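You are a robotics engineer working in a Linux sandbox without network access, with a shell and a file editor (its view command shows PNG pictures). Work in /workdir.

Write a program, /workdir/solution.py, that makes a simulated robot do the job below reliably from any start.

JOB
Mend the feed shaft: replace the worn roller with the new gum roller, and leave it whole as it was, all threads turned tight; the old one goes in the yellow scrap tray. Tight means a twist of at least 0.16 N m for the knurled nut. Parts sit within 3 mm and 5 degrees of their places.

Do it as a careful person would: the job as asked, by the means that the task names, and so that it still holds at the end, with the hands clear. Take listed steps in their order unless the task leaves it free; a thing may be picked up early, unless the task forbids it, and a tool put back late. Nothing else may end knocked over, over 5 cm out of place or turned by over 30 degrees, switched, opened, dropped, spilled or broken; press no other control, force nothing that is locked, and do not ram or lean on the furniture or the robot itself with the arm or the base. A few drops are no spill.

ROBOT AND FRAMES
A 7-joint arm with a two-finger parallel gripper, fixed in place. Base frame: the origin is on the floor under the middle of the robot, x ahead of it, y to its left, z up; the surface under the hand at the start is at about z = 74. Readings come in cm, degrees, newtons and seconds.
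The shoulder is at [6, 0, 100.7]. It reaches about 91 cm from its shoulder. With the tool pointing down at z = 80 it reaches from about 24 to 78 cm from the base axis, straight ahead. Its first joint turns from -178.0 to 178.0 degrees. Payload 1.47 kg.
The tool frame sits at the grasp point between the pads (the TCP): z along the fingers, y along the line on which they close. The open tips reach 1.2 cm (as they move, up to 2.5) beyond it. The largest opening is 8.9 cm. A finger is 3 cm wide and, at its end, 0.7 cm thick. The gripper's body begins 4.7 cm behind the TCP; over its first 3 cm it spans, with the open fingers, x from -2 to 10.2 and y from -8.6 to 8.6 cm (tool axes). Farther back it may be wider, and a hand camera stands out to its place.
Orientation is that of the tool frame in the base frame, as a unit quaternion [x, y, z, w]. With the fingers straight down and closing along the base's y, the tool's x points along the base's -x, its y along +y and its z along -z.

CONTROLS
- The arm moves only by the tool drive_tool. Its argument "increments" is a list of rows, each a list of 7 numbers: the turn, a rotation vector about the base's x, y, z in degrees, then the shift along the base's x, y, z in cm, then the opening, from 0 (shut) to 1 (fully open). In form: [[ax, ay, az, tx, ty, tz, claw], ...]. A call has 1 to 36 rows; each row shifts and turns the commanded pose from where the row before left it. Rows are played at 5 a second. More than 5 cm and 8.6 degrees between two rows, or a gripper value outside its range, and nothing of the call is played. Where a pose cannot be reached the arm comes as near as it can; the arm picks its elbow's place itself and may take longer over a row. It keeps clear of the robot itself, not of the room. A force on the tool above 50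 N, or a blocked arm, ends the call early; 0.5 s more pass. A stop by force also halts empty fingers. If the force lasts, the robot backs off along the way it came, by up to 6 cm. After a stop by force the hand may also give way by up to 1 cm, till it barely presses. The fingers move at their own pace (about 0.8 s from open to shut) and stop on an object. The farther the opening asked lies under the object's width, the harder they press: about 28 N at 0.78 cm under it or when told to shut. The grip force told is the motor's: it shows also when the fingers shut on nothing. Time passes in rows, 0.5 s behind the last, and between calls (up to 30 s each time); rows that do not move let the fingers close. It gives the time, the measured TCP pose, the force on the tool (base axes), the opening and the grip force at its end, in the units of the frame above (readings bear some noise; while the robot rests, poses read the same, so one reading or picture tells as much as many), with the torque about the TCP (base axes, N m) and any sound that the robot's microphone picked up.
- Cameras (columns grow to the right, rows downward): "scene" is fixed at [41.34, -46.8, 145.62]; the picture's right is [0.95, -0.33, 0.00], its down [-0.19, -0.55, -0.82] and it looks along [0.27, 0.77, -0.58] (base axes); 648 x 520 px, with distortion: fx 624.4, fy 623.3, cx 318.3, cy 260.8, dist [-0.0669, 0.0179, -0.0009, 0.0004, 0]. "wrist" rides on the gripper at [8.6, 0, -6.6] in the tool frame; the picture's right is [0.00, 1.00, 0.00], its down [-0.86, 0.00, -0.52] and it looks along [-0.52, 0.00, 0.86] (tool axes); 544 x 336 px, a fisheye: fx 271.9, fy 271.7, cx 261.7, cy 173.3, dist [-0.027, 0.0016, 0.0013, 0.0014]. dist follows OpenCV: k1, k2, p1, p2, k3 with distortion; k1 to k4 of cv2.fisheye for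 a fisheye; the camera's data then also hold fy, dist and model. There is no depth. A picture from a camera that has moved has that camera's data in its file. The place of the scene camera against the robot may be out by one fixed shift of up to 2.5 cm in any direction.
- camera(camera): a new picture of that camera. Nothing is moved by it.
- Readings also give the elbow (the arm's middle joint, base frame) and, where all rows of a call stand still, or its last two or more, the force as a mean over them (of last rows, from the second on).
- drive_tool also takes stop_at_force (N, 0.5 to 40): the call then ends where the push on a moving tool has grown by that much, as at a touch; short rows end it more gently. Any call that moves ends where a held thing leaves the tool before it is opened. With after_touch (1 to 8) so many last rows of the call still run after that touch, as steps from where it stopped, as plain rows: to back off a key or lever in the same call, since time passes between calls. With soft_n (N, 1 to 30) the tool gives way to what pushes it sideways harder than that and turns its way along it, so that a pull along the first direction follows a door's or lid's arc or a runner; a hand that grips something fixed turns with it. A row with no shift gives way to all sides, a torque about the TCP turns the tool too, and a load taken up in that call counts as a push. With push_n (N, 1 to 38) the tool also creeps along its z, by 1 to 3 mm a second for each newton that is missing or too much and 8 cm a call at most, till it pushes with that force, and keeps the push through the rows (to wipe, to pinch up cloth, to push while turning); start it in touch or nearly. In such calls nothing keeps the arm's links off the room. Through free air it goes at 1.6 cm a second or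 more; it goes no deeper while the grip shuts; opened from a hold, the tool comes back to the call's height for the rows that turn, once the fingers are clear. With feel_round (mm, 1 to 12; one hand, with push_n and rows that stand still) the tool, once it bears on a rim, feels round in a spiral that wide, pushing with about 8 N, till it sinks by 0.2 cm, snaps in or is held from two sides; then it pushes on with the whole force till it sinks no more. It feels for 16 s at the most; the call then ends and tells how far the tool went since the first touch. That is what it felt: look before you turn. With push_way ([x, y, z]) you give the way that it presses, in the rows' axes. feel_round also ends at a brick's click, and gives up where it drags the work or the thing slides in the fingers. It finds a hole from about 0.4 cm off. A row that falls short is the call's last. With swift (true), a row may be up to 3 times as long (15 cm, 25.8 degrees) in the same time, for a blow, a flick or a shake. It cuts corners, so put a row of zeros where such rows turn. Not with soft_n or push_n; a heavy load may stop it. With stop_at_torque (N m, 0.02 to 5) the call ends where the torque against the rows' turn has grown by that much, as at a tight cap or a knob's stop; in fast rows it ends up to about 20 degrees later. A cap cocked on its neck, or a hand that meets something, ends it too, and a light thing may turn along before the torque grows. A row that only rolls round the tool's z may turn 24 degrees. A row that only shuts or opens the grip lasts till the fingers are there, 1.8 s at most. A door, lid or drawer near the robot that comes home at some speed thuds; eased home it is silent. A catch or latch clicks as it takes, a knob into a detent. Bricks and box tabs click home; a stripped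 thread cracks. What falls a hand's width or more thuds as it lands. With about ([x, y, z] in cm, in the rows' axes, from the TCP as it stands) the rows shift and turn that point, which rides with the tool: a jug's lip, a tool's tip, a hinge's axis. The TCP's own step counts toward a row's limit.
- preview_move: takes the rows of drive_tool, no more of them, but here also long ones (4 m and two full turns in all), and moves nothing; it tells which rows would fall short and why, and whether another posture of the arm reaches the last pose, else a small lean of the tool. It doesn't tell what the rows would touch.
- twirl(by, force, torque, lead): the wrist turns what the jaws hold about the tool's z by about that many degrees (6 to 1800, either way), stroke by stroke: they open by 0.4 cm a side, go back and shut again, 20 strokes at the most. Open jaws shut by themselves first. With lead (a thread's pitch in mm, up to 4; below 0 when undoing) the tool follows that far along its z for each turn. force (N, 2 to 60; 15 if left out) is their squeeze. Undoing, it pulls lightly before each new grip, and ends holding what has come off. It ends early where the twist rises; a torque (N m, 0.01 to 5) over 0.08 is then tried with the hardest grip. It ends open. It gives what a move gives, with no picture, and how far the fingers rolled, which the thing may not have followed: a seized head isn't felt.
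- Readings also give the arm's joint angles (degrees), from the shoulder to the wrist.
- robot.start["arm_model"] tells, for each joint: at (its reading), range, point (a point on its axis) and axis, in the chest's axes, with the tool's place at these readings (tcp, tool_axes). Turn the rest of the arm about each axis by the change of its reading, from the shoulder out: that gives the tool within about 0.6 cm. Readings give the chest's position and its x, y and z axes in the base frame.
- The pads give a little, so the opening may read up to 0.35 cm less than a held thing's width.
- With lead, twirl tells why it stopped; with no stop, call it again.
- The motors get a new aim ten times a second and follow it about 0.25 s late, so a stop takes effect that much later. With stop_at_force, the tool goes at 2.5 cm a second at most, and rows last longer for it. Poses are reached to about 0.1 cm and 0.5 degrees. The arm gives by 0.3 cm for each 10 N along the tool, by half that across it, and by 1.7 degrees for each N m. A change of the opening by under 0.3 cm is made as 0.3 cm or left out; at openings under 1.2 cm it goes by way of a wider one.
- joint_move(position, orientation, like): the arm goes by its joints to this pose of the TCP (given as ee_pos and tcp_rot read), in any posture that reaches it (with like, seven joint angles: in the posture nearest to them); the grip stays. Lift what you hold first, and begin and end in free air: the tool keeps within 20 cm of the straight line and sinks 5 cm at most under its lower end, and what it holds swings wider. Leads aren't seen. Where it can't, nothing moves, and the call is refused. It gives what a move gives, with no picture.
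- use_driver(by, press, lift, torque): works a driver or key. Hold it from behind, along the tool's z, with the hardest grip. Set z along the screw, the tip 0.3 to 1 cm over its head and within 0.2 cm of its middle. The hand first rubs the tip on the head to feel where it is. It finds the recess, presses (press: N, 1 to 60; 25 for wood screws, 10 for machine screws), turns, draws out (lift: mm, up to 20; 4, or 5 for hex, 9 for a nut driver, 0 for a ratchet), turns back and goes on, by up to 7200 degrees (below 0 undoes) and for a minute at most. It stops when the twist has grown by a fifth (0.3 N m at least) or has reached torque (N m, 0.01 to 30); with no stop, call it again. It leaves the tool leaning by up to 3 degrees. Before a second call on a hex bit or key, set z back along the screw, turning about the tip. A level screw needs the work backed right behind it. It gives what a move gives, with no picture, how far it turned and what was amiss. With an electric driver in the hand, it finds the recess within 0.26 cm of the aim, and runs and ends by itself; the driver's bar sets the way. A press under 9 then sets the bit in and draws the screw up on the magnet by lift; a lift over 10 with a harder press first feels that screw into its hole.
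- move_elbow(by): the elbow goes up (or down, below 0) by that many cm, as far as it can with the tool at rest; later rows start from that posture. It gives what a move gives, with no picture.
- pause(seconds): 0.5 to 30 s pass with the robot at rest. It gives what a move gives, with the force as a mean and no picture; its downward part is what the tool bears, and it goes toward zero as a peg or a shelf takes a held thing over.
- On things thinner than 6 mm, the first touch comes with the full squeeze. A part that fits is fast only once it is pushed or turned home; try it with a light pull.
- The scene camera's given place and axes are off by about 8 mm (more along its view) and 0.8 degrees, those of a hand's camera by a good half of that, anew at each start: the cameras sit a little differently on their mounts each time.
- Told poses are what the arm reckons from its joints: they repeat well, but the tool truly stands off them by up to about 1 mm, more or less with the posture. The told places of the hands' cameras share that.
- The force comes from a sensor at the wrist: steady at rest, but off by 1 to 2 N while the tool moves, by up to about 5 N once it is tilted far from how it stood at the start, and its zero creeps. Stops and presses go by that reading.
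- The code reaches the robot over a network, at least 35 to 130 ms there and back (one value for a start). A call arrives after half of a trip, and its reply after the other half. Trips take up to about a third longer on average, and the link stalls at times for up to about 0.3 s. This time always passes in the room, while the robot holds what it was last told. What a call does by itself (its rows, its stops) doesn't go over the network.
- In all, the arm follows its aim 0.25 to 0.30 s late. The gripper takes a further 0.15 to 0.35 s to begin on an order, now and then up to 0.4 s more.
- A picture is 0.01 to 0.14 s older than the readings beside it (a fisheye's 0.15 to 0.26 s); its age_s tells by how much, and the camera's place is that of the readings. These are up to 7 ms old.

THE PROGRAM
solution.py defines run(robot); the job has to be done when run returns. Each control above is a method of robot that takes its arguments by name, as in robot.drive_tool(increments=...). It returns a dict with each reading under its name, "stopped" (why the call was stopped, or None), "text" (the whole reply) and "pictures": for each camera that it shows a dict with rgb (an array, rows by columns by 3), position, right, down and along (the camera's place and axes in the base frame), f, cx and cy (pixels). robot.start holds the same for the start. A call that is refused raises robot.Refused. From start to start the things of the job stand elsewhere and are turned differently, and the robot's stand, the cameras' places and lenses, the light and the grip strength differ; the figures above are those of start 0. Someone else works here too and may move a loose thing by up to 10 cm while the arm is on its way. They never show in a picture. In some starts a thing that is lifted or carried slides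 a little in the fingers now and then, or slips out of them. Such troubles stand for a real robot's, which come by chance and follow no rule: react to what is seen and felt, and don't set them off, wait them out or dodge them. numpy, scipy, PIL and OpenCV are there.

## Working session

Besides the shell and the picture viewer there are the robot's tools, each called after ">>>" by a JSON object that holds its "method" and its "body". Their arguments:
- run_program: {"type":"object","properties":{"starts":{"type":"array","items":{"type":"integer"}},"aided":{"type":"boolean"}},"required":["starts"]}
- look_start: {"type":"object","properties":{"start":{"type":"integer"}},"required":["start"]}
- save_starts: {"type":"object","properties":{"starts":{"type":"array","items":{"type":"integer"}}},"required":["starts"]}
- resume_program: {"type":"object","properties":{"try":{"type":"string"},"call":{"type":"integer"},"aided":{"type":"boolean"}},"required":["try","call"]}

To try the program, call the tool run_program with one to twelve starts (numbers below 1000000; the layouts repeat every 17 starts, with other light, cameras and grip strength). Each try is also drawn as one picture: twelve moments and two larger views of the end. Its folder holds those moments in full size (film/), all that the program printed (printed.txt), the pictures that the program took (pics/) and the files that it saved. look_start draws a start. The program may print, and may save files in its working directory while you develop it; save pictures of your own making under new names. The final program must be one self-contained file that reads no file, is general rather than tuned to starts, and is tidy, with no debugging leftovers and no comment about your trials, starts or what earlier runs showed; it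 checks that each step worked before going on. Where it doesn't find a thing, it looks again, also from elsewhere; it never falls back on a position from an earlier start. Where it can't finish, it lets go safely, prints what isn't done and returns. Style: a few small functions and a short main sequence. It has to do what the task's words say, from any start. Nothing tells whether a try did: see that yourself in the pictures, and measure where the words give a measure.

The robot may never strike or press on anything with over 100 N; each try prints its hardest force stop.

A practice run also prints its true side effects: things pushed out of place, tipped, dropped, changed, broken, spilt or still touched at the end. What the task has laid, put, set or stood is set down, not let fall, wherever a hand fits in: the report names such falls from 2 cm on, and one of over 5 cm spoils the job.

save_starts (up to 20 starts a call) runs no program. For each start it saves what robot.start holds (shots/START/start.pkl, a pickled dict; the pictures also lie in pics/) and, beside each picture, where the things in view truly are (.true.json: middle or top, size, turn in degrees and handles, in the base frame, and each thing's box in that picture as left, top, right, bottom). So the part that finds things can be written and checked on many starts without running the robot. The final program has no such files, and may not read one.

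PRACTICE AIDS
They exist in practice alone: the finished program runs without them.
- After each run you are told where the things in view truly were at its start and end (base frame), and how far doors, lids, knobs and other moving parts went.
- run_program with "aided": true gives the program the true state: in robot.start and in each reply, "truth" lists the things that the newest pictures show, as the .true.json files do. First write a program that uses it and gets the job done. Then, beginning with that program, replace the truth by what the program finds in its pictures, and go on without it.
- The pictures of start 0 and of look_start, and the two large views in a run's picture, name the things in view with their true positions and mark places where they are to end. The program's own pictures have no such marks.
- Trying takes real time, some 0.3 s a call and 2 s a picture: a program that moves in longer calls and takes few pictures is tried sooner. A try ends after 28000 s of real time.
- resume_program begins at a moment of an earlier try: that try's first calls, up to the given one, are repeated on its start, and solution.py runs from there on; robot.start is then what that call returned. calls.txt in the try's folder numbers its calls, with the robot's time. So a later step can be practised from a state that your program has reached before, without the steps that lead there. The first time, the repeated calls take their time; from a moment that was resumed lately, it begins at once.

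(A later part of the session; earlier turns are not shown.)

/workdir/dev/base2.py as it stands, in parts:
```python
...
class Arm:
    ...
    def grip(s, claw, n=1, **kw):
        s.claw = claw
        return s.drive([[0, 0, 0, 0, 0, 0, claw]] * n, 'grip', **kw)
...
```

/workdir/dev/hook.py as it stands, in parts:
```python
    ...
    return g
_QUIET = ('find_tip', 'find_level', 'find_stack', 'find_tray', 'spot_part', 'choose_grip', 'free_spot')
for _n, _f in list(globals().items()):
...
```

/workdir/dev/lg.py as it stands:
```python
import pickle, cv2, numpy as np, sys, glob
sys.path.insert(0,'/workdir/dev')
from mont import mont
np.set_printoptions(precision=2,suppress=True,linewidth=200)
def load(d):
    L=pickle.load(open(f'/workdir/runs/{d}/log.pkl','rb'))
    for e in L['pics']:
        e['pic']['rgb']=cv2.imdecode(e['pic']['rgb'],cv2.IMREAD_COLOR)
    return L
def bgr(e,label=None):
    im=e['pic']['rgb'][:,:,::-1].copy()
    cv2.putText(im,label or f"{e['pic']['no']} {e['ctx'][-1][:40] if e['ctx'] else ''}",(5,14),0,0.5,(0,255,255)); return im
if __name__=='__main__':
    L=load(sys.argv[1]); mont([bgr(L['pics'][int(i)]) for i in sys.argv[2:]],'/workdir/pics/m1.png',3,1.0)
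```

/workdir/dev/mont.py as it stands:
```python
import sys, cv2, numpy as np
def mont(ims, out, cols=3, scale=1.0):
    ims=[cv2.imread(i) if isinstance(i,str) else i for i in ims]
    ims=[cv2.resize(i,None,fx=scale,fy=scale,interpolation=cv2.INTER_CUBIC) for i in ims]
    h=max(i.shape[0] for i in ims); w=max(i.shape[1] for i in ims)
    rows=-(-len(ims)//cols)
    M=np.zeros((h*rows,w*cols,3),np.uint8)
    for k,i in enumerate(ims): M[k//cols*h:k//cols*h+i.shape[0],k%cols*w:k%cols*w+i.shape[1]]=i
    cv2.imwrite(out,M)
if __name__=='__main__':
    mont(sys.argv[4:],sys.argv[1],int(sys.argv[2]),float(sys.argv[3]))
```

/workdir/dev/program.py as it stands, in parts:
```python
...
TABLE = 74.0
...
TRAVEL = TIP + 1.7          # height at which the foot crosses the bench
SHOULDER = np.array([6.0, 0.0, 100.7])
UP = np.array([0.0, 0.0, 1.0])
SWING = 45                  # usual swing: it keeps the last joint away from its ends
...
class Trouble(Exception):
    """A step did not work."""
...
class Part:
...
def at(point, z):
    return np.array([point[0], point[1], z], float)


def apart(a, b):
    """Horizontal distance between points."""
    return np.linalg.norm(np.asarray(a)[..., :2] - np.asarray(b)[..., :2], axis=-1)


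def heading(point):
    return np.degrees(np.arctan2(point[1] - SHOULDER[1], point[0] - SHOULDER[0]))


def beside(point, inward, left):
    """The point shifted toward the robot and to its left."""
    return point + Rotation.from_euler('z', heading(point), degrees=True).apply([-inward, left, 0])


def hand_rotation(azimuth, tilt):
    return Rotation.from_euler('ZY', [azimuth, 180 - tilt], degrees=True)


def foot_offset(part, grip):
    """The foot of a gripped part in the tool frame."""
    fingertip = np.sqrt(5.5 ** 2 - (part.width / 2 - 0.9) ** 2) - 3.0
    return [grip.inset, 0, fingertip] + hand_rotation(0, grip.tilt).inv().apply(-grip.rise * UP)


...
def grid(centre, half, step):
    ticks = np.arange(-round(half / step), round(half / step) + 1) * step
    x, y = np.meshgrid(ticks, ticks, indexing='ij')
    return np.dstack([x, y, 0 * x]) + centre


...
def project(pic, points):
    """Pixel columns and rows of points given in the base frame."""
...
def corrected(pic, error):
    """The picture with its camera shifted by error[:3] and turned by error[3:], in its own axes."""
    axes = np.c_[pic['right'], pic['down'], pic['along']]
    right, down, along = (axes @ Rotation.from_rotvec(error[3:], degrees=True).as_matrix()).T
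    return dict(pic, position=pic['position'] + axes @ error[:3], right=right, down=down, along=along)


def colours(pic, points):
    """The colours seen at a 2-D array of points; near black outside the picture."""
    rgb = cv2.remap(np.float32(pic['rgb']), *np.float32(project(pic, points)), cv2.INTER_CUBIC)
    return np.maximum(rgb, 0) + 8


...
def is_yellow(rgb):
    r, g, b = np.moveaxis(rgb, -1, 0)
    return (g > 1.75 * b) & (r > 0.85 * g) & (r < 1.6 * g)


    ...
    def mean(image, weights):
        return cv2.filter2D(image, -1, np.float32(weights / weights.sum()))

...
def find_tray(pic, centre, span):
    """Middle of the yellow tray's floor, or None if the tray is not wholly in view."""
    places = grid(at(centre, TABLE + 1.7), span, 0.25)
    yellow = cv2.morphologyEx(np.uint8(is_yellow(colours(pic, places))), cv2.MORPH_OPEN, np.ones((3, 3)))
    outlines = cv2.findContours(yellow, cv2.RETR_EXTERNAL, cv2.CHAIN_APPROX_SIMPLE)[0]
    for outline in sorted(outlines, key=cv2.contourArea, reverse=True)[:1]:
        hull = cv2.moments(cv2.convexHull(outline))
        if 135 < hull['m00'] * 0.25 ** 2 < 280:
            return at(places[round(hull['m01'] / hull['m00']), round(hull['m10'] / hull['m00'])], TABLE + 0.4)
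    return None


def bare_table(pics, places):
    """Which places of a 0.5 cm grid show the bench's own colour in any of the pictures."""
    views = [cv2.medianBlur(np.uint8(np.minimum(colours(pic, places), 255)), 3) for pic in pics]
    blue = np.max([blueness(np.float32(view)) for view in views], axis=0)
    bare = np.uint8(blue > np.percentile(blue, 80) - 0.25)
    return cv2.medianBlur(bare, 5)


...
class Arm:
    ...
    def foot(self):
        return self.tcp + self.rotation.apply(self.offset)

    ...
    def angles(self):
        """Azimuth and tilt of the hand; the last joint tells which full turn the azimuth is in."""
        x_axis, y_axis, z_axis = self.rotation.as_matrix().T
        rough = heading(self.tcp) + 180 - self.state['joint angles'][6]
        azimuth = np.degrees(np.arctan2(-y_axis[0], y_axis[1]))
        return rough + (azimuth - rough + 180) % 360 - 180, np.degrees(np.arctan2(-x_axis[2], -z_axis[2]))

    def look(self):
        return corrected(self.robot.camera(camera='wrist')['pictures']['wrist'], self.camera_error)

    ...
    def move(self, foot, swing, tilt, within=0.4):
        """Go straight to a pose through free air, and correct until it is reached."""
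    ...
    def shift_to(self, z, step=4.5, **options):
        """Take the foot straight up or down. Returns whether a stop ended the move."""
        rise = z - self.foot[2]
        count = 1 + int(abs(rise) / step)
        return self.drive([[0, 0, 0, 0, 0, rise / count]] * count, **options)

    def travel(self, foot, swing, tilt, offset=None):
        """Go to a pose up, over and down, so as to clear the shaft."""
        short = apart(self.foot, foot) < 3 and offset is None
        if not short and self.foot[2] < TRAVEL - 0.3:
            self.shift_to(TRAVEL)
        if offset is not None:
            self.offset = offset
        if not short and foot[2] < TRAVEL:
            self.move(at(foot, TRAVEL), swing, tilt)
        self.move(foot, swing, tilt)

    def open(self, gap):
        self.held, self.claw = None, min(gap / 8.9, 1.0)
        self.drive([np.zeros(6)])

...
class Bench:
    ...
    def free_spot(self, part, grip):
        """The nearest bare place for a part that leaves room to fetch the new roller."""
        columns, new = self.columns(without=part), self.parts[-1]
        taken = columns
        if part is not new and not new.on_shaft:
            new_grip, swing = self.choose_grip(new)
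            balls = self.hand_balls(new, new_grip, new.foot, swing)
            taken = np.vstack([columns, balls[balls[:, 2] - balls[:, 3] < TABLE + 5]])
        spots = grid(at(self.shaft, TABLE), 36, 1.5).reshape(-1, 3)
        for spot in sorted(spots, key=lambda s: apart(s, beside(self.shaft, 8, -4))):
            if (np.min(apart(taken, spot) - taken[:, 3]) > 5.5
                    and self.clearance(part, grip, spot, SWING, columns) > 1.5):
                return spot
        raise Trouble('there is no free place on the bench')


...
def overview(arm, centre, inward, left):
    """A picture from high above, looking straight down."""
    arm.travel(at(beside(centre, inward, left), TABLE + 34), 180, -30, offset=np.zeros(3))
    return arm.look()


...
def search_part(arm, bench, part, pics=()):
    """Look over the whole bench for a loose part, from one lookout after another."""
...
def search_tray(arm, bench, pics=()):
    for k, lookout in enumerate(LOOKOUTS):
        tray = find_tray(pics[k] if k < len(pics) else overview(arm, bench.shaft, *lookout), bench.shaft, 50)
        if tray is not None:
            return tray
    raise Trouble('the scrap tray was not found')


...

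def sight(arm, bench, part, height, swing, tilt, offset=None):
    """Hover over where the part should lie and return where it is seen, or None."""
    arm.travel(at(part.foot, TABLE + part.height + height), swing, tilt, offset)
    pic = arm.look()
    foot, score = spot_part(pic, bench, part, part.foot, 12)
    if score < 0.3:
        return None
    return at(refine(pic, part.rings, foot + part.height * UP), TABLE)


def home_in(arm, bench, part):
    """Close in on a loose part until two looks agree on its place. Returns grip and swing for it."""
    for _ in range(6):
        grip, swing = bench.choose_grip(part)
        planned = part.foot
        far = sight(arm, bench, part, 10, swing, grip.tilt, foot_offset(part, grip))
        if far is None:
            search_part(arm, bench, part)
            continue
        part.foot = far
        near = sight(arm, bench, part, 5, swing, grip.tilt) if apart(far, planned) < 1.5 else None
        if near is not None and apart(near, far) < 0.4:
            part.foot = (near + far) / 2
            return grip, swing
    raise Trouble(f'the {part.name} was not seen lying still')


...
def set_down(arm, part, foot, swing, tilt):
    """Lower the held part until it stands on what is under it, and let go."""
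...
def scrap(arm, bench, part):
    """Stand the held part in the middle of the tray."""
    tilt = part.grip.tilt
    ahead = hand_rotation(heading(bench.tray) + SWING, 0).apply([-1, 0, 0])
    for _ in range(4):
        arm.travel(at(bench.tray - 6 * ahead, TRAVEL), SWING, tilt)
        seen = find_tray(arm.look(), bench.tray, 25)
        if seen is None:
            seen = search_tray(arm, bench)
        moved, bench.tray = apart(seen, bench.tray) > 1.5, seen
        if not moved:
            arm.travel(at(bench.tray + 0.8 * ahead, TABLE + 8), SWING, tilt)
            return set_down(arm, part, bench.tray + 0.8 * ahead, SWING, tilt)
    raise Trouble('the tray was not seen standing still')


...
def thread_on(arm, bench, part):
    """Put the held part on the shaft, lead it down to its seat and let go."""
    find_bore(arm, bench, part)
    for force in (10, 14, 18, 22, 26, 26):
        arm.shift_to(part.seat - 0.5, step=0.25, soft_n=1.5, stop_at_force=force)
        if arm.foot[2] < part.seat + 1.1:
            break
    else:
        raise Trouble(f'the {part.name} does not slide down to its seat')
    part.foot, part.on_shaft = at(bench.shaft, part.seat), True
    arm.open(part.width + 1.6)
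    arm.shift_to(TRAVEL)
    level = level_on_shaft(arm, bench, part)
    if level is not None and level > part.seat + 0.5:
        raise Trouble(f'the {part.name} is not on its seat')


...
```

View /workdir/pics/m1.png

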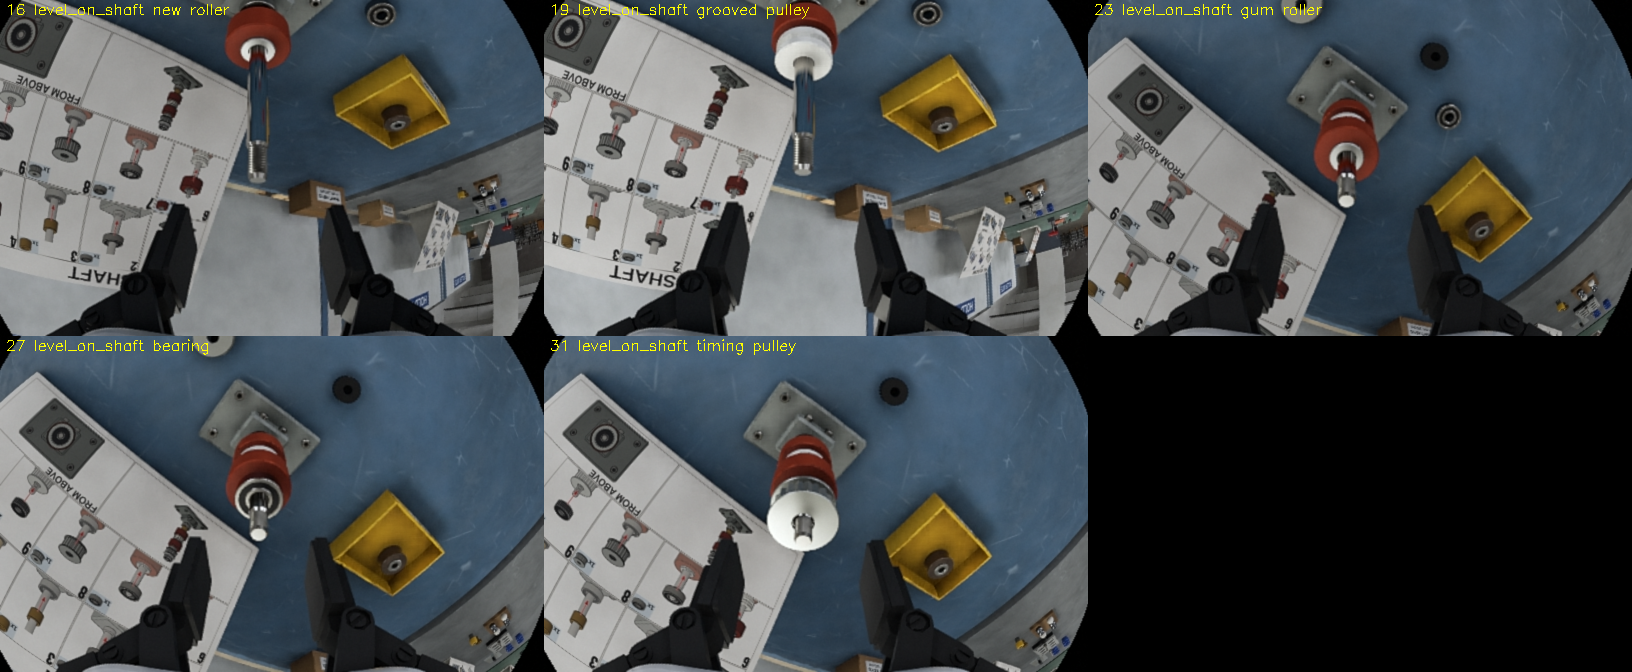

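```bash
cd /workdir && cp dev/program.py dev/program_011.py && python3 - <<'EOF'
import re
p='/workdir/dev/program.py'; s=open(p).read()
def rep(a,b):
    global s
    assert s.count(a)==1,(s.count(a),a)
    s=s.replace(a,b)
rep('''        """Go to a pose up, over and down, so as to clear the shaft."""
        short = apart(self.foot, foot) < 3 and offset is None
        if not short and self.foot[2] < TRAVEL - 0.3:
            self.shift_to(TRAVEL)
        if offset is not None:
            self.offset = offset
        if not short and foot[2] < TRAVEL:
            self.move(at(foot, TRAVEL), swing, tilt)
        self.move(foot, swing, tilt)
''','''        """Go to a pose up, over and down, so as to clear the shaft. Wide swings are made near the robot."""
        if self.foot[2] < TRAVEL - 0.3:
            self.shift_to(TRAVEL)
        if offset is not None:
            self.offset = offset
        azimuth, old_tilt = self.angles()
        old_swing = azimuth - heading(self.foot)
        if abs(swing - old_swing) > 60:
            near = beside(at(self.foot, TRAVEL + 2), apart(self.foot, SHOULDER) - 46, 0)
            self.move(near, old_swing, old_tilt)
            self.move(near, swing, 0)
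        if foot[2] < TRAVEL:
            self.move(at(foot, TRAVEL), swing, tilt)
        self.move(foot, swing, tilt)
''')
rep('''    for outline in sorted(outlines, key=cv2.contourArea, reverse=True)[:1]:
        hull = cv2.moments(cv2.convexHull(outline))
        if 135 < hull['m00'] * 0.25 ** 2 < 280:
''','''    for outline in sorted(outlines, key=cv2.contourArea, reverse=True)[:1]:
        hull = cv2.moments(cv2.convexHull(outline))
        if 135 < hull['m00'] * 0.25 ** 2 < 280 and in_view(pic, places[outline[:, 0, 1], outline[:, 0, 0]]):
''')
rep('''def colours(pic, points):''','''def in_view(pic, points):
    pixels = project(pic, points).T
    return bool(np.all((pixels > 3) & (pixels + 4 < pic['rgb'].shape[1::-1])))


def colours(pic, points):''')
rep('''180, -30, offset=np.zeros(3))
    return arm.look()''','''180, -30)
    return arm.look()''')
rep('''def sight(arm, bench, part, height, swing, tilt, offset=None):
    """Hover over where the part should lie and return where it is seen, or None."""
    arm.travel(at(part.foot, TABLE + part.height + height), swing, tilt, offset)
    pic = arm.look()
''','''def sight(arm, bench, part):
    """Where a loose part is seen from close by, or None."""
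    pic = arm.look()
''')
rep('''        planned = part.foot
        far = sight(arm, bench, part, 10, swing, grip.tilt, foot_offset(part, grip))
        if far is None:
            search_part(arm, bench, part)
            continue
        part.foot = far
        near = sight(arm, bench, part, 5, swing, grip.tilt) if apart(far, planned) < 1.5 else None
        if near is not None and apart(near, far) < 0.4:
            part.foot = (near + far) / 2
            return grip, swing
''','''        arm.travel(at(part.foot, TABLE + part.height + 10), swing, grip.tilt, foot_offset(part, grip))
        far = sight(arm, bench, part)
        if far is None:
            search_part(arm, bench, part)
            continue
        moved, part.foot = apart(far, part.foot) > 1.5, far
        if moved:
            continue
        arm.move(at(far, TABLE + part.height + 5), swing, grip.tilt)
        near = sight(arm, bench, part)
        if near is not None and apart(near, far) < 0.4:
            part.foot = (near + far) / 2
            return grip, swing
''')
rep('''    """Stand the held part in the middle of the tray."""
    tilt = part.grip.tilt
    ahead = hand_rotation(heading(bench.tray) + SWING, 0).apply([-1, 0, 0])
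    for _ in range(4):
        arm.travel(at(bench.tray - 6 * ahead, TRAVEL), SWING, tilt)
        seen = find_tray(arm.look(), bench.tray, 25)
        if seen is None:
            seen = search_tray(arm, bench)
        moved, bench.tray = apart(seen, bench.tray) > 1.5, seen
        if not moved:
            arm.travel(at(bench.tray + 0.8 * ahead, TABLE + 8), SWING, tilt)
            return set_down(arm, part, bench.tray + 0.8 * ahead, SWING, tilt)
    raise Trouble('the tray was not seen standing still')
''','''    """Stand the held part in the middle of the tray, after a look that the tray is still there."""
    for _ in range(4):
        spot = bench.tray + hand_rotation(heading(bench.tray) + SWING, 0).apply([-0.7, 0, 0])
        arm.travel(at(spot, TABLE + 9), SWING, part.grip.tilt)
        if over_tray(arm.look(), spot):
            return set_down(arm, part, spot, SWING, part.grip.tilt)
        bench.tray = search_tray(arm, bench)
    raise Trouble('the tray was not seen standing still')
''')
rep('''def bare_table(pics, places):''','''def over_tray(pic, spot):
    """Whether a place lies well inside the tray, at the height of its floor and of its rim."""
    square = grid(spot, 3, 0.2)
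    views = [is_yellow(colours(pic, square + height * UP)) for height in (0, 2.5)]
    return all(view[apart(square, spot) < 3].mean() > 0.9 for view in views)


def bare_table(pics, places):''')
rep("if (np.min(apart(taken, spot) - taken[:, 3]) > 5.5","if (np.min(apart(taken, spot) - taken[:, 3]) > 6.2")
rep("for force in (10, 14, 18, 22, 26, 26):","for force in (10, 14, 18, 22, 22, 26, 26, 26, 26):")
open(p,'w').write(s)
EOF
sed -i "s/_QUIET = ('find_tip',/_QUIET = ('over_tray', 'find_tip',/" dev/hook.py
cat > dev/t5.py <<'EOF'
import sys; sys.path.insert(0,'/workdir/dev')
from lg import *
import program as P, glob, os
for d in sorted(glob.glob('/workdir/runs/01[01]_start*')):
    L=load(os.path.basename(d)); S=L['bench']['shaft']; out=[]
    T=[t for e in L['pics'] for t in (e['truth'] or []) if 'tray' in t['name']][0]['top']
    err=L['pics'][-1]['err']
    for e in L['pics']:
        if e['ctx'] and (e['ctx'][-1].startswith('overview') or e['ctx'][-1].startswith('scrap')):
            pic=P.corrected(e['pic'],err); r=P.find_tray(pic,S,50)
            out.append(e['ctx'][-1][:3]+str(None if r is None else np.round(r-T,1)[:2]))
    print(os.path.basename(d),' '.join(out[:6]))
EOF
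python3 dev/t5.py
```

```text
010_start0 ove[-0.1  0.9] ove[-0.3  1.1] ove[-0.1  0.9] ove[-0.3  1.1]
010_start1 ove[ 0.3 -0.1] ove[ 0.3 -0.3]
010_start12 ove[-0.6  1.3] ove[-0.8  2.1]
010_start14 ove[0.6 0.4] ove[ 0.6 -0.4]
010_start15 ove[0.4 0.4] ove[ 0.4 -0.6]
010_start5 ove[-0.4 -0.2] ove[-0.6 -0.2]Traceback (most recent call last):
  File "/workdir/dev/t5.py", line 5, in <module>
    L=load(os.path.basename(d)); S=L['bench']['shaft']; out=[]
                                   ~~~~~~~~~~^^^^^^^^^
TypeError: 'NoneType' object is not subscriptable
```

```bash
cd /workdir && sed -i "s/L=load(os.path.basename(d)); S=/L=load(os.path.basename(d))\n    if not L['bench']: continue\n    S=/" dev/t5.py && python3 dev/t5.py && python3 - <<'EOF'
import sys; sys.path.insert(0,'/workdir/dev')
from lg import *
import program as P
ims=[]
for d in ['011_start12','011_start8','011_start9']:
    L=load(d); err=L['pics'][-1]['err']
    T=np.array([t for e in L['pics'] for t in (e['truth'] or []) if 'tray' in t['name']][0]['top'])
    for e in L['pics'][:2]:
        pic=P.corrected(e['pic'],err); im=bgr(e)
        for h in (0,1.3,3):
            u,v=P.project(pic,T+[0,0,h]); cv2.circle(im,(int(u),int(v)),2,(0,0,255),-1)
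        r=P.find_tray(pic,L['bench']['shaft'],50)
        if r is not None:
            u,v=P.project(pic,r); cv2.circle(im,(int(u),int(v)),2,(255,0,0),-1)
        ims.append(im)
mont(ims,'/workdir/pics/m1.png',2,1.0)
EOF
```

```text
010_start0 ove[-0.1  0.9] ove[-0.3  1.1] ove[-0.1  0.9] ove[-0.3  1.1]
010_start1 ove[ 0.3 -0.1] ove[ 0.3 -0.3]
010_start12 ove[-0.6  1.3] ove[-0.8  2.1]
010_start14 ove[0.6 0.4] ove[ 0.6 -0.4]
010_start15 ove[0.4 0.4] ove[ 0.4 -0.6]
010_start5 ove[-0.4 -0.2] ove[-0.6 -0.2]
010_start8 ove[-0.2 -0.3] ove[-0.4 -1.1]
011_start1 ove[0.  0.4] ove[0.3 0.4] scrNone scrNone ove[0.3 0.4] ove[0.3 0.2]
011_start12 ove[-0.1  0.3] ove[-0.1  0.3] scrNone scrNone
011_start14 ove[0.  0.7] ove[0.  0.9] scrNone
011_start3 ove[ 0.4 -0.1] ove[ 0.4 -0.1] scrNone
011_start8 ove[0.3 0.2] ove[0.3 0.2] scrNone
011_start9 ove[ 0.7 -0.1] ove[ 0.7 -0.1] scrNone scrNone
```

View /workdir/pics/m1.png

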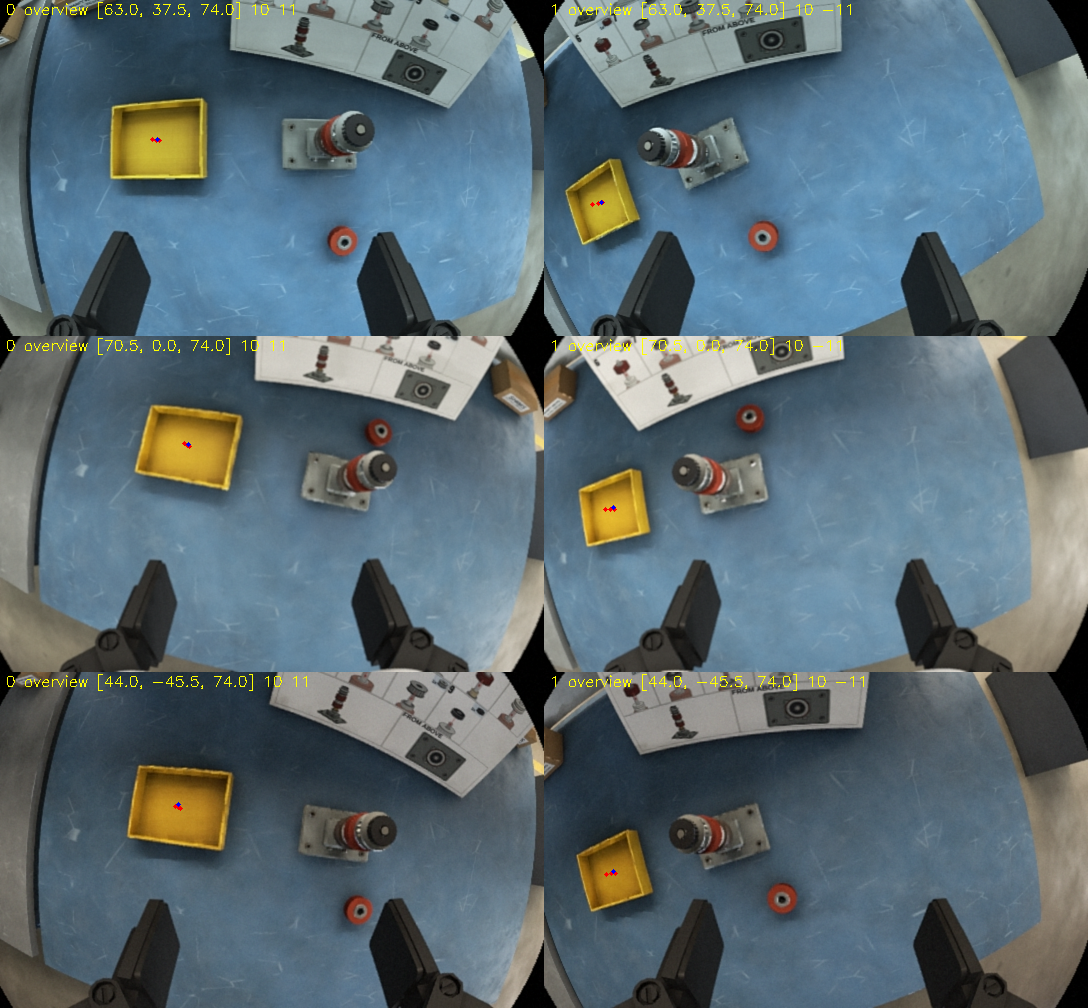

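```bash
cd /workdir && cat dev/program.py dev/hook.py > solution.py && python3 -c "import ast;ast.parse(open('solution.py').read())"
```

```text
(no output)
```

>>> {"method": "run_program", "body": {"starts": [17,18,19,21,22,23,24,27,28,30,32,33], "aided": true}}

```text
start 17: the program ran to its end; ended at 806 s after 279 calls; force stops 0; side effects: none; picture: runs/012_start17/film.png
truly, at the start (base frame, cm): shaft bearing middle [66.0, 20.0, 78.5], turned -90.0 degrees; brass spacer middle [66.0, 20.0, 79.9], turned -90.0 degrees; gum roller middle [56.4, 22.4, 75.4], turned -96.0 degrees; grooved pulley middle [66.0, 20.0, 84.4], turned -90.0 degrees; gum roller middle [66.0, 20.0, 86.7], turned -90.0 degrees; shaft bearing middle [66.0, 20.0, 88.6], turned -90.0 degrees; timing pulley middle [66.0, 20.0, 90.2], turned -90.0 degrees; knurled nut middle [66.0, 20.0, 92.0], turned -90.0 degrees; worn roller middle [66.0, 20.0, 82.1], turned -90.0 degrees; yellow scrap tray top [67.0, 46.0, 74.4], turned -90.0 degrees
truly, at the end (base frame, cm): shaft bearing middle [66.0, 20.0, 78.5], turned -90.0 degrees; brass spacer middle [66.0, 20.0, 79.9], turned -90.0 degrees; gum roller middle [66.0, 20.0, 82.1], turned -92.0 degrees; grooved pulley middle [66.0, 20.0, 84.4], turned -89.0 degrees; gum roller middle [66.0, 20.0, 86.7], turned -93.0 degrees; shaft bearing middle [66.0, 20.0, 88.6], turned -90.0 degrees; timing pulley middle [66.0, 20.0, 90.2], turned -90.0 degrees; knurled nut middle [66.0, 20.0, 92.0], turned 95.0 degrees; worn roller middle [67.2, 47.2, 75.8], turned -70.0 degrees; yellow scrap tray top [67.0, 46.0, 74.4], turned -90.0 degrees; leaflet middle [91.1, 10.0, 87.3], turned -75.0 degrees; scrap tray middle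 [67.0, 46.0, 75.7], turned -90.0 degrees
the fingers missed the gum roller; trying again
Done: the roller is replaced and the nut is tight.

start 18: the program ran to its end; ended at 753 s after 255 calls; force stops 0; side effects: none; picture: runs/012_start18/film.png
truly, at the start (base frame, cm): shaft bearing middle [61.0, 0.0, 78.5], turned -90.0 degrees; brass spacer middle [61.0, 0.0, 79.9], turned -90.0 degrees; gum roller middle [69.4, 10.5, 75.4], turned -114.0 degrees; grooved pulley middle [61.0, 0.0, 84.4], turned -90.0 degrees; gum roller middle [61.0, 0.0, 86.7], turned -90.0 degrees; shaft bearing middle [61.0, 0.0, 88.6], turned -90.0 degrees; timing pulley middle [61.0, 0.0, 90.2], turned -90.0 degrees; knurled nut middle [61.0, 0.0, 92.0], turned -90.0 degrees; worn roller middle [61.0, 0.0, 82.1], turned -90.0 degrees; yellow scrap tray top [62.0, 26.0, 74.4], turned -90.0 degrees
truly, at the end (base frame, cm): shaft bearing middle [61.0, 0.0, 78.5], turned -90.0 degrees; brass spacer middle [61.0, 0.0, 79.9], turned -90.0 degrees; gum roller middle [61.0, 0.0, 82.1], turned -173.0 degrees; grooved pulley middle [61.0, 0.0, 84.4], turned -90.0 degrees; gum roller middle [61.0, 0.0, 86.7], turned -91.0 degrees; shaft bearing middle [61.0, 0.0, 88.6], turned -89.0 degrees; timing pulley middle [61.0, 0.0, 90.2], turned -90.0 degrees; knurled nut middle [61.0, 0.0, 92.0], turned 79.0 degrees; worn roller middle [62.4, 27.2, 75.8], turned -64.0 degrees; yellow scrap tray top [62.0, 26.0, 74.4], turned -90.0 degrees; scrap tray middle [62.0, 26.0, 75.7], turned -90.0 degrees; leaflet middle [86.5, 6.8, 87.3], turned -89.0 degrees
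Done: the roller is replaced and the nut is tight.

start 19: the program ran to its end; ended at 817 s after 288 calls; force stops 0; side effects: none; picture: runs/012_start19/film.png
truly, at the start (base frame, cm): shaft bearing middle [66.0, -5.0, 78.5], turned -90.0 degrees; gum roller middle [65.6, -17.5, 75.4], turned -48.0 degrees; grooved pulley middle [66.0, -5.0, 84.4], turned -90.0 degrees; gum roller middle [66.0, -5.0, 86.7], turned -90.0 degrees; shaft bearing middle [66.0, -5.0, 88.6], turned -90.0 degrees; timing pulley middle [66.0, -5.0, 90.2], turned -90.0 degrees; knurled nut middle [66.0, -5.0, 92.0], turned -90.0 degrees; worn roller middle [66.0, -5.0, 82.1], turned -90.0 degrees; yellow scrap tray top [67.0, 21.0, 74.4], turned -90.0 degrees
truly, at the end (base frame, cm): shaft bearing middle [66.0, -5.0, 78.5], turned -90.0 degrees; brass spacer middle [66.0, -5.0, 79.9], turned -90.0 degrees; gum roller middle [66.0, -5.0, 82.1], turned -36.0 degrees; grooved pulley middle [66.0, -5.0, 84.4], turned -89.0 degrees; gum roller middle [66.0, -5.0, 86.7], turned -89.0 degrees; shaft bearing middle [66.0, -5.0, 88.6], turned -91.0 degrees; timing pulley middle [66.0, -5.0, 90.2], turned -173.0 degrees; knurled nut middle [66.0, -5.0, 92.0], turned 102.0 degrees; worn roller middle [67.4, 22.2, 75.8], turned -66.0 degrees; yellow scrap tray top [67.1, 21.0, 74.4], turned -90.0 degrees; scrap tray middle [67.1, 21.0, 75.7], turned -90.0 degrees
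the timing pulley is not properly in the fingers; trying again
Done: the roller is replaced and the nut is tight.

start 21: the program ran to its end; ended at 780 s after 256 calls; force stops 0; side effects: none; picture: runs/012_start21/film.png
truly, at the start (base frame, cm): shaft bearing middle [66.0, -20.0, 78.5], turned -90.0 degrees; brass spacer middle [66.0, -20.0, 79.9], turned -90.0 degrees; gum roller middle [57.8, -35.4, 75.4], turned 129.0 degrees; grooved pulley middle [66.0, -20.0, 84.4], turned -90.0 degrees; gum roller middle [66.0, -20.0, 86.7], turned -90.0 degrees; shaft bearing middle [66.0, -20.0, 88.6], turned -90.0 degrees; timing pulley middle [66.0, -20.0, 90.2], turned -90.0 degrees; knurled nut middle [66.0, -20.0, 92.0], turned -90.0 degrees; worn roller middle [66.0, -20.0, 82.1], turned -90.0 degrees; yellow scrap tray top [67.0, 6.0, 74.4], turned -90.0 degrees
truly, at the end (base frame, cm): shaft bearing middle [66.0, -20.0, 78.5], turned -90.0 degrees; brass spacer middle [66.0, -20.0, 79.9], turned -90.0 degrees; gum roller middle [66.0, -20.0, 82.1], turned 146.0 degrees; grooved pulley middle [66.0, -20.0, 84.4], turned -91.0 degrees; gum roller middle [66.0, -20.0, 86.7], turned -91.0 degrees; shaft bearing middle [66.0, -20.0, 88.6], turned -89.0 degrees; timing pulley middle [66.0, -20.0, 90.2], turned -89.0 degrees; knurled nut middle [66.0, -20.0, 92.0], turned 81.0 degrees; worn roller middle [67.2, 7.1, 75.8], turned -65.0 degrees; yellow scrap tray top [67.0, 6.0, 74.4], turned -90.0 degrees; scrap tray middle [67.0, 6.0, 75.7], turned -90.0 degrees; leaflet middle [90.8, -15.4, 87.3], turned -109.0 degrees
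Done: the roller is replaced and the nut is tight.

start 22: the program ran to its end; ended at 849 s after 304 calls; force stops 0; side effects: none; picture: runs/012_start22/film.png
truly, at the start (base frame, cm): shaft bearing middle [66.0, -20.0, 78.5], turned -90.0 degrees; brass spacer middle [66.0, -20.0, 79.9], turned -90.0 degrees; gum roller middle [53.2, -37.9, 75.4], turned 67.0 degrees; grooved pulley middle [66.0, -20.0, 84.4], turned -90.0 degrees; gum roller middle [66.0, -20.0, 86.7], turned -90.0 degrees; shaft bearing middle [66.0, -20.0, 88.6], turned -90.0 degrees; timing pulley middle [66.0, -20.0, 90.2], turned -90.0 degrees; knurled nut middle [66.0, -20.0, 92.0], turned -90.0 degrees; worn roller middle [66.0, -20.0, 82.1], turned -90.0 degrees; yellow scrap tray top [67.0, 6.0, 74.4], turned -90.0 degrees
truly, at the end (base frame, cm): shaft bearing middle [66.0, -20.0, 78.5], turned -90.0 degrees; brass spacer middle [66.0, -20.0, 79.9], turned -90.0 degrees; gum roller middle [66.0, -20.0, 82.1], turned 88.0 degrees; grooved pulley middle [66.0, -20.0, 84.4], turned -92.0 degrees; gum roller middle [66.0, -20.0, 86.7], turned -55.0 degrees; shaft bearing middle [66.0, -20.0, 88.6], turned -91.0 degrees; timing pulley middle [66.0, -20.0, 90.2], turned -90.0 degrees; knurled nut middle [66.0, -20.0, 92.0], turned 87.0 degrees; worn roller middle [67.6, 6.9, 75.8], turned -65.0 degrees; yellow scrap tray top [67.1, 6.0, 74.4], turned -90.0 degrees; scrap tray middle [67.1, 6.0, 75.7], turned -90.0 degrees
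the grooved pulley is not properly in the fingers; trying again
the fingers missed the gum roller; trying again
Done: the roller is replaced and the nut is tight.

start 23: the program ran to its end; ended at 757 s after 251 calls; force stops 0; side effects: none; picture: runs/012_start23/film.png
truly, at the start (base frame, cm): shaft bearing middle [50.2, -43.1, 78.5], turned -135.0 degrees; brass spacer middle [50.2, -43.1, 79.9], turned -135.0 degrees; gum roller middle [37.2, -47.7, 75.4], turned 174.0 degrees; grooved pulley middle [50.2, -43.1, 84.4], turned -135.0 degrees; gum roller middle [50.2, -43.1, 86.7], turned -135.0 degrees; shaft bearing middle [50.2, -43.1, 88.6], turned -135.0 degrees; timing pulley middle [50.2, -43.1, 90.2], turned -135.0 degrees; knurled nut middle [50.2, -43.1, 92.0], turned -135.0 degrees; worn roller middle [50.2, -43.1, 82.1], turned -135.0 degrees; yellow scrap tray top [69.3, -25.4, 74.4], turned -135.0 degrees
truly, at the end (base frame, cm): shaft bearing middle [50.2, -43.1, 78.5], turned -135.0 degrees; brass spacer middle [50.2, -43.1, 79.9], turned -135.0 degrees; gum roller middle [50.2, -43.1, 82.1], turned -173.0 degrees; grooved pulley middle [50.2, -43.1, 84.4], turned -135.0 degrees; gum roller middle [50.2, -43.1, 86.7], turned -135.0 degrees; shaft bearing middle [50.2, -43.1, 88.6], turned -135.0 degrees; timing pulley middle [50.2, -43.1, 90.2], turned -135.0 degrees; knurled nut middle [50.2, -43.1, 92.0], turned 43.0 degrees; worn roller middle [70.1, -25.0, 75.8], turned -112.0 degrees; yellow scrap tray top [69.3, -25.4, 74.4], turned -135.0 degrees; scrap tray middle [69.3, -25.4, 75.7], turned -135.0 degrees; leaflet middle [69.3, -60.9, 87.3], turned -154.0 degrees
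Done: the roller is replaced and the nut is tight.

start 24: the program ran to its end; ended at 811 s after 271 calls; force stops 0; side effects: none; picture: runs/012_start24/film.png
truly, at the start (base frame, cm): shaft bearing middle [43.1, -43.1, 78.5], turned -135.0 degrees; brass spacer middle [43.1, -43.1, 79.9], turned -135.0 degrees; gum roller middle [54.6, -46.3, 75.4], turned -142.0 degrees; grooved pulley middle [43.1, -43.1, 84.4], turned -135.0 degrees; gum roller middle [43.1, -43.1, 86.7], turned -135.0 degrees; shaft bearing middle [43.1, -43.1, 88.6], turned -135.0 degrees; timing pulley middle [43.1, -43.1, 90.2], turned -135.0 degrees; knurled nut middle [43.1, -43.1, 92.0], turned -135.0 degrees; worn roller middle [43.1, -43.1, 82.1], turned -135.0 degrees; yellow scrap tray top [62.2, -25.5, 74.4], turned -135.0 degrees; scrap tray middle [62.2, -25.5, 75.7], turned -135.0 degrees
truly, at the end (base frame, cm): shaft bearing middle [43.1, -43.2, 78.5], turned -135.0 degrees; brass spacer middle [43.1, -43.2, 79.9], turned -135.0 degrees; gum roller middle [43.1, -43.1, 82.1], turned -58.0 degrees; grooved pulley middle [43.1, -43.1, 84.4], turned -134.0 degrees; gum roller middle [43.1, -43.2, 86.7], turned -134.0 degrees; shaft bearing middle [43.1, -43.1, 88.6], turned -134.0 degrees; timing pulley middle [43.2, -43.1, 90.2], turned -135.0 degrees; knurled nut middle [43.1, -43.1, 92.0], turned 49.0 degrees; worn roller middle [63.3, -24.9, 75.8], turned -110.0 degrees; yellow scrap tray top [62.3, -25.5, 74.4], turned -135.0 degrees; scrap tray middle [62.3, -25.5, 75.7], turned -135.0 degrees
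the timing pulley is not properly in the fingers; trying again
Done: the roller is replaced and the nut is tight.

start 27: the program ran to its end; ended at 742 s after 245 calls; force stops 0; side effects: none; picture: runs/012_start27/film.png
truly, at the start (base frame, cm): shaft bearing middle [66.0, 0.0, 78.5], turned -90.0 degrees; brass spacer middle [66.0, 0.0, 79.9], turned -90.0 degrees; gum roller middle [62.6, -11.4, 75.4], turned -11.0 degrees; grooved pulley middle [66.0, 0.0, 84.4], turned -90.0 degrees; gum roller middle [66.0, 0.0, 86.7], turned -90.0 degrees; shaft bearing middle [66.0, 0.0, 88.6], turned -90.0 degrees; timing pulley middle [66.0, 0.0, 90.2], turned -90.0 degrees; knurled nut middle [66.0, 0.0, 92.0], turned -90.0 degrees; worn roller middle [66.0, 0.0, 82.1], turned -90.0 degrees; yellow scrap tray top [67.0, 26.0, 74.4], turned -90.0 degrees
truly, at the end (base frame, cm): shaft bearing middle [66.0, 0.0, 78.5], turned -90.0 degrees; brass spacer middle [66.0, 0.0, 79.9], turned -90.0 degrees; gum roller middle [66.0, 0.0, 82.1], turned 1.0 degrees; grooved pulley middle [66.0, 0.0, 84.4], turned -90.0 degrees; gum roller middle [66.0, 0.0, 86.7], turned -96.0 degrees; shaft bearing middle [66.0, 0.0, 88.6], turned -90.0 degrees; timing pulley middle [66.0, 0.0, 90.2], turned -90.0 degrees; knurled nut middle [66.0, 0.0, 92.0], turned 82.0 degrees; worn roller middle [67.8, 27.2, 75.8], turned -66.0 degrees; yellow scrap tray top [67.1, 26.0, 74.4], turned -90.0 degrees; leaflet middle [85.5, -7.5, 87.3], turned -97.0 degrees; scrap tray middle [67.1, 26.0, 75.7], turned -90.0 degrees
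Done: the roller is replaced and the nut is tight.

start 28: the program ran to its end; ended at 706 s after 314 calls; force stops 0; side effects: none; picture: runs/012_start28/film.png
truly, at the start (base frame, cm): shaft bearing middle [66.0, -20.0, 78.5], turned -90.0 degrees; brass spacer middle [66.0, -20.0, 79.9], turned -90.0 degrees; gum roller middle [66.5, -42.2, 75.4], turned -125.0 degrees; grooved pulley middle [66.0, -20.0, 84.4], turned -90.0 degrees; gum roller middle [66.0, -20.0, 86.7], turned -90.0 degrees; shaft bearing middle [66.0, -20.0, 88.6], turned -90.0 degrees; timing pulley middle [66.0, -20.0, 90.2], turned -90.0 degrees; knurled nut middle [66.0, -20.0, 92.0], turned -90.0 degrees; worn roller middle [66.0, -20.0, 82.1], turned -90.0 degrees; yellow scrap tray top [67.0, 6.0, 74.4], turned -90.0 degrees
truly, at the end (base frame, cm): shaft bearing middle [66.0, -20.0, 78.5], turned -90.0 degrees; brass spacer middle [66.0, -20.0, 79.9], turned -90.0 degrees; gum roller middle [66.0, -20.0, 82.1], turned -108.0 degrees; grooved pulley middle [66.0, -20.0, 84.4], turned -91.0 degrees; gum roller middle [66.0, -20.0, 86.7], turned -90.0 degrees; shaft bearing middle [54.2, -35.7, 74.5], turned -103.0 degrees; timing pulley middle [55.6, -12.5, 75.0], turned -86.0 degrees; knurled nut middle [55.7, -21.6, 74.7], turned 76.0 degrees; worn roller middle [67.6, 6.9, 75.8], turned -66.0 degrees; yellow scrap tray top [67.1, 6.0, 74.4], turned -90.0 degrees
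the fingers missed the bearing; trying again
the arm cannot reach a pose; trying again
the arm cannot reach a pose; trying again
the arm cannot reach a pose; trying again
the arm cannot reach a pose; trying again
Stopped: the bearing could not be handled. Not done: thread_on bearing; thread_on timing pulley; screw_on knurled nut

start 30: the program ran to its end; ended at 932 s after 371 calls; force stops 0; side effects: none; picture: runs/012_start30/film.png
truly, at the start (base frame, cm): shaft bearing middle [50.2, -36.0, 78.5], turned -135.0 degrees; brass spacer middle [50.2, -36.0, 79.9], turned -135.0 degrees; gum roller middle [36.0, -41.1, 75.4], turned 61.0 degrees; grooved pulley middle [50.2, -36.0, 84.4], turned -135.0 degrees; gum roller middle [50.2, -36.0, 86.7], turned -135.0 degrees; shaft bearing middle [50.2, -36.0, 88.6], turned -135.0 degrees; timing pulley middle [50.2, -36.0, 90.2], turned -135.0 degrees; knurled nut middle [50.2, -36.0, 92.0], turned -135.0 degrees; worn roller middle [50.2, -36.0, 82.1], turned -135.0 degrees; yellow scrap tray top [69.3, -18.4, 74.4], turned -135.0 degrees
truly, at the end (base frame, cm): shaft bearing middle [50.2, -36.1, 78.5], turned -136.0 degrees; brass spacer middle [50.2, -36.1, 79.9], turned -136.0 degrees; gum roller middle [50.2, -36.1, 82.1], turned 76.0 degrees; grooved pulley middle [50.2, -36.0, 84.4], turned -140.0 degrees; gum roller middle [50.2, -36.0, 86.7], turned -137.0 degrees; shaft bearing middle [50.2, -36.1, 88.6], turned -136.0 degrees; timing pulley middle [50.2, -36.1, 90.2], turned -136.0 degrees; knurled nut middle [50.2, -36.0, 92.0], turned 48.0 degrees; worn roller middle [70.1, -18.0, 75.8], turned -116.0 degrees; yellow scrap tray top [69.4, -18.4, 74.4], turned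 -135.0 degrees; leaflet middle [62.2, -57.2, 87.3], turned -153.0 degrees; scrap tray middle [69.4, -18.4, 75.7], turned -135.0 degrees
the arm cannot reach a pose; trying again
Done: the roller is replaced and the nut is tight.

start 32: the program ran to its end; ended at 768 s after 258 calls; force stops 0; side effects: none; picture: runs/012_start32/film.png
truly, at the start (base frame, cm): shaft bearing middle [71.0, -5.0, 78.5], turned -90.0 degrees; brass spacer middle [71.0, -5.0, 79.9], turned -90.0 degrees; gum roller middle [57.5, -15.6, 75.4], turned -48.0 degrees; grooved pulley middle [71.0, -5.0, 84.4], turned -90.0 degrees; gum roller middle [71.0, -5.0, 86.7], turned -90.0 degrees; shaft bearing middle [71.0, -5.0, 88.6], turned -90.0 degrees; timing pulley middle [71.0, -5.0, 90.2], turned -90.0 degrees; knurled nut middle [71.0, -5.0, 92.0], turned -90.0 degrees; worn roller middle [71.0, -5.0, 82.1], turned -90.0 degrees; yellow scrap tray top [72.0, 21.0, 74.4], turned -90.0 degrees
truly, at the end (base frame, cm): shaft bearing middle [71.0, -5.0, 78.5], turned -90.0 degrees; brass spacer middle [71.0, -5.0, 79.9], turned -90.0 degrees; gum roller middle [71.0, -5.0, 82.1], turned -36.0 degrees; grooved pulley middle [71.0, -5.0, 84.4], turned -90.0 degrees; gum roller middle [71.0, -5.0, 86.7], turned -90.0 degrees; shaft bearing middle [71.0, -5.0, 88.6], turned -89.0 degrees; timing pulley middle [71.0, -5.0, 90.2], turned -89.0 degrees; knurled nut middle [71.0, -5.0, 92.0], turned 94.0 degrees; worn roller middle [72.7, 21.9, 75.8], turned -69.0 degrees; yellow scrap tray top [72.0, 21.0, 74.4], turned -90.0 degrees; leaflet middle [89.5, -14.3, 87.3], turned -79.0 degrees; scrap tray middle [72.0, 21.0, 75.7], turned -90.0 degrees
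Done: the roller is replaced and the nut is tight.

start 33: the program ran to its end; ended at 805 s after 281 calls; force stops 0; side effects: none; picture: runs/012_start33/film.png
truly, at the start (base frame, cm): shaft bearing middle [61.0, 25.0, 78.5], turned -90.0 degrees; brass spacer middle [61.0, 25.0, 79.9], turned -90.0 degrees; gum roller middle [62.8, 7.5, 75.4], turned -132.0 degrees; grooved pulley middle [61.0, 25.0, 84.4], turned -90.0 degrees; gum roller middle [61.0, 25.0, 86.7], turned -90.0 degrees; shaft bearing middle [61.0, 25.0, 88.6], turned -90.0 degrees; timing pulley middle [61.0, 25.0, 90.2], turned -90.0 degrees; knurled nut middle [61.0, 25.0, 92.0], turned -90.0 degrees; worn roller middle [61.0, 25.0, 82.1], turned -90.0 degrees; yellow scrap tray top [62.0, 51.0, 74.4], turned -90.0 degrees
truly, at the end (base frame, cm): shaft bearing middle [61.0, 25.0, 78.5], turned -90.0 degrees; brass spacer middle [61.0, 25.0, 79.9], turned -90.0 degrees; gum roller middle [61.0, 25.0, 82.1], turned -98.0 degrees; grooved pulley middle [61.0, 25.0, 84.4], turned -90.0 degrees; gum roller middle [61.0, 25.0, 86.7], turned -90.0 degrees; shaft bearing middle [61.0, 25.0, 88.6], turned -91.0 degrees; timing pulley middle [61.0, 25.0, 90.2], turned -90.0 degrees; knurled nut middle [61.0, 25.0, 92.0], turned 84.0 degrees; worn roller middle [62.6, 52.2, 75.8], turned -72.0 degrees; yellow scrap tray top [62.0, 51.0, 74.4], turned -90.0 degrees; leaflet middle [84.3, 11.4, 87.3], turned -94.0 degrees; scrap tray middle [62.0, 51.0, 75.7], turned -90.0 degrees
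the fingers missed the new roller; trying again
Done: the roller is replaced and the nut is tight.
```

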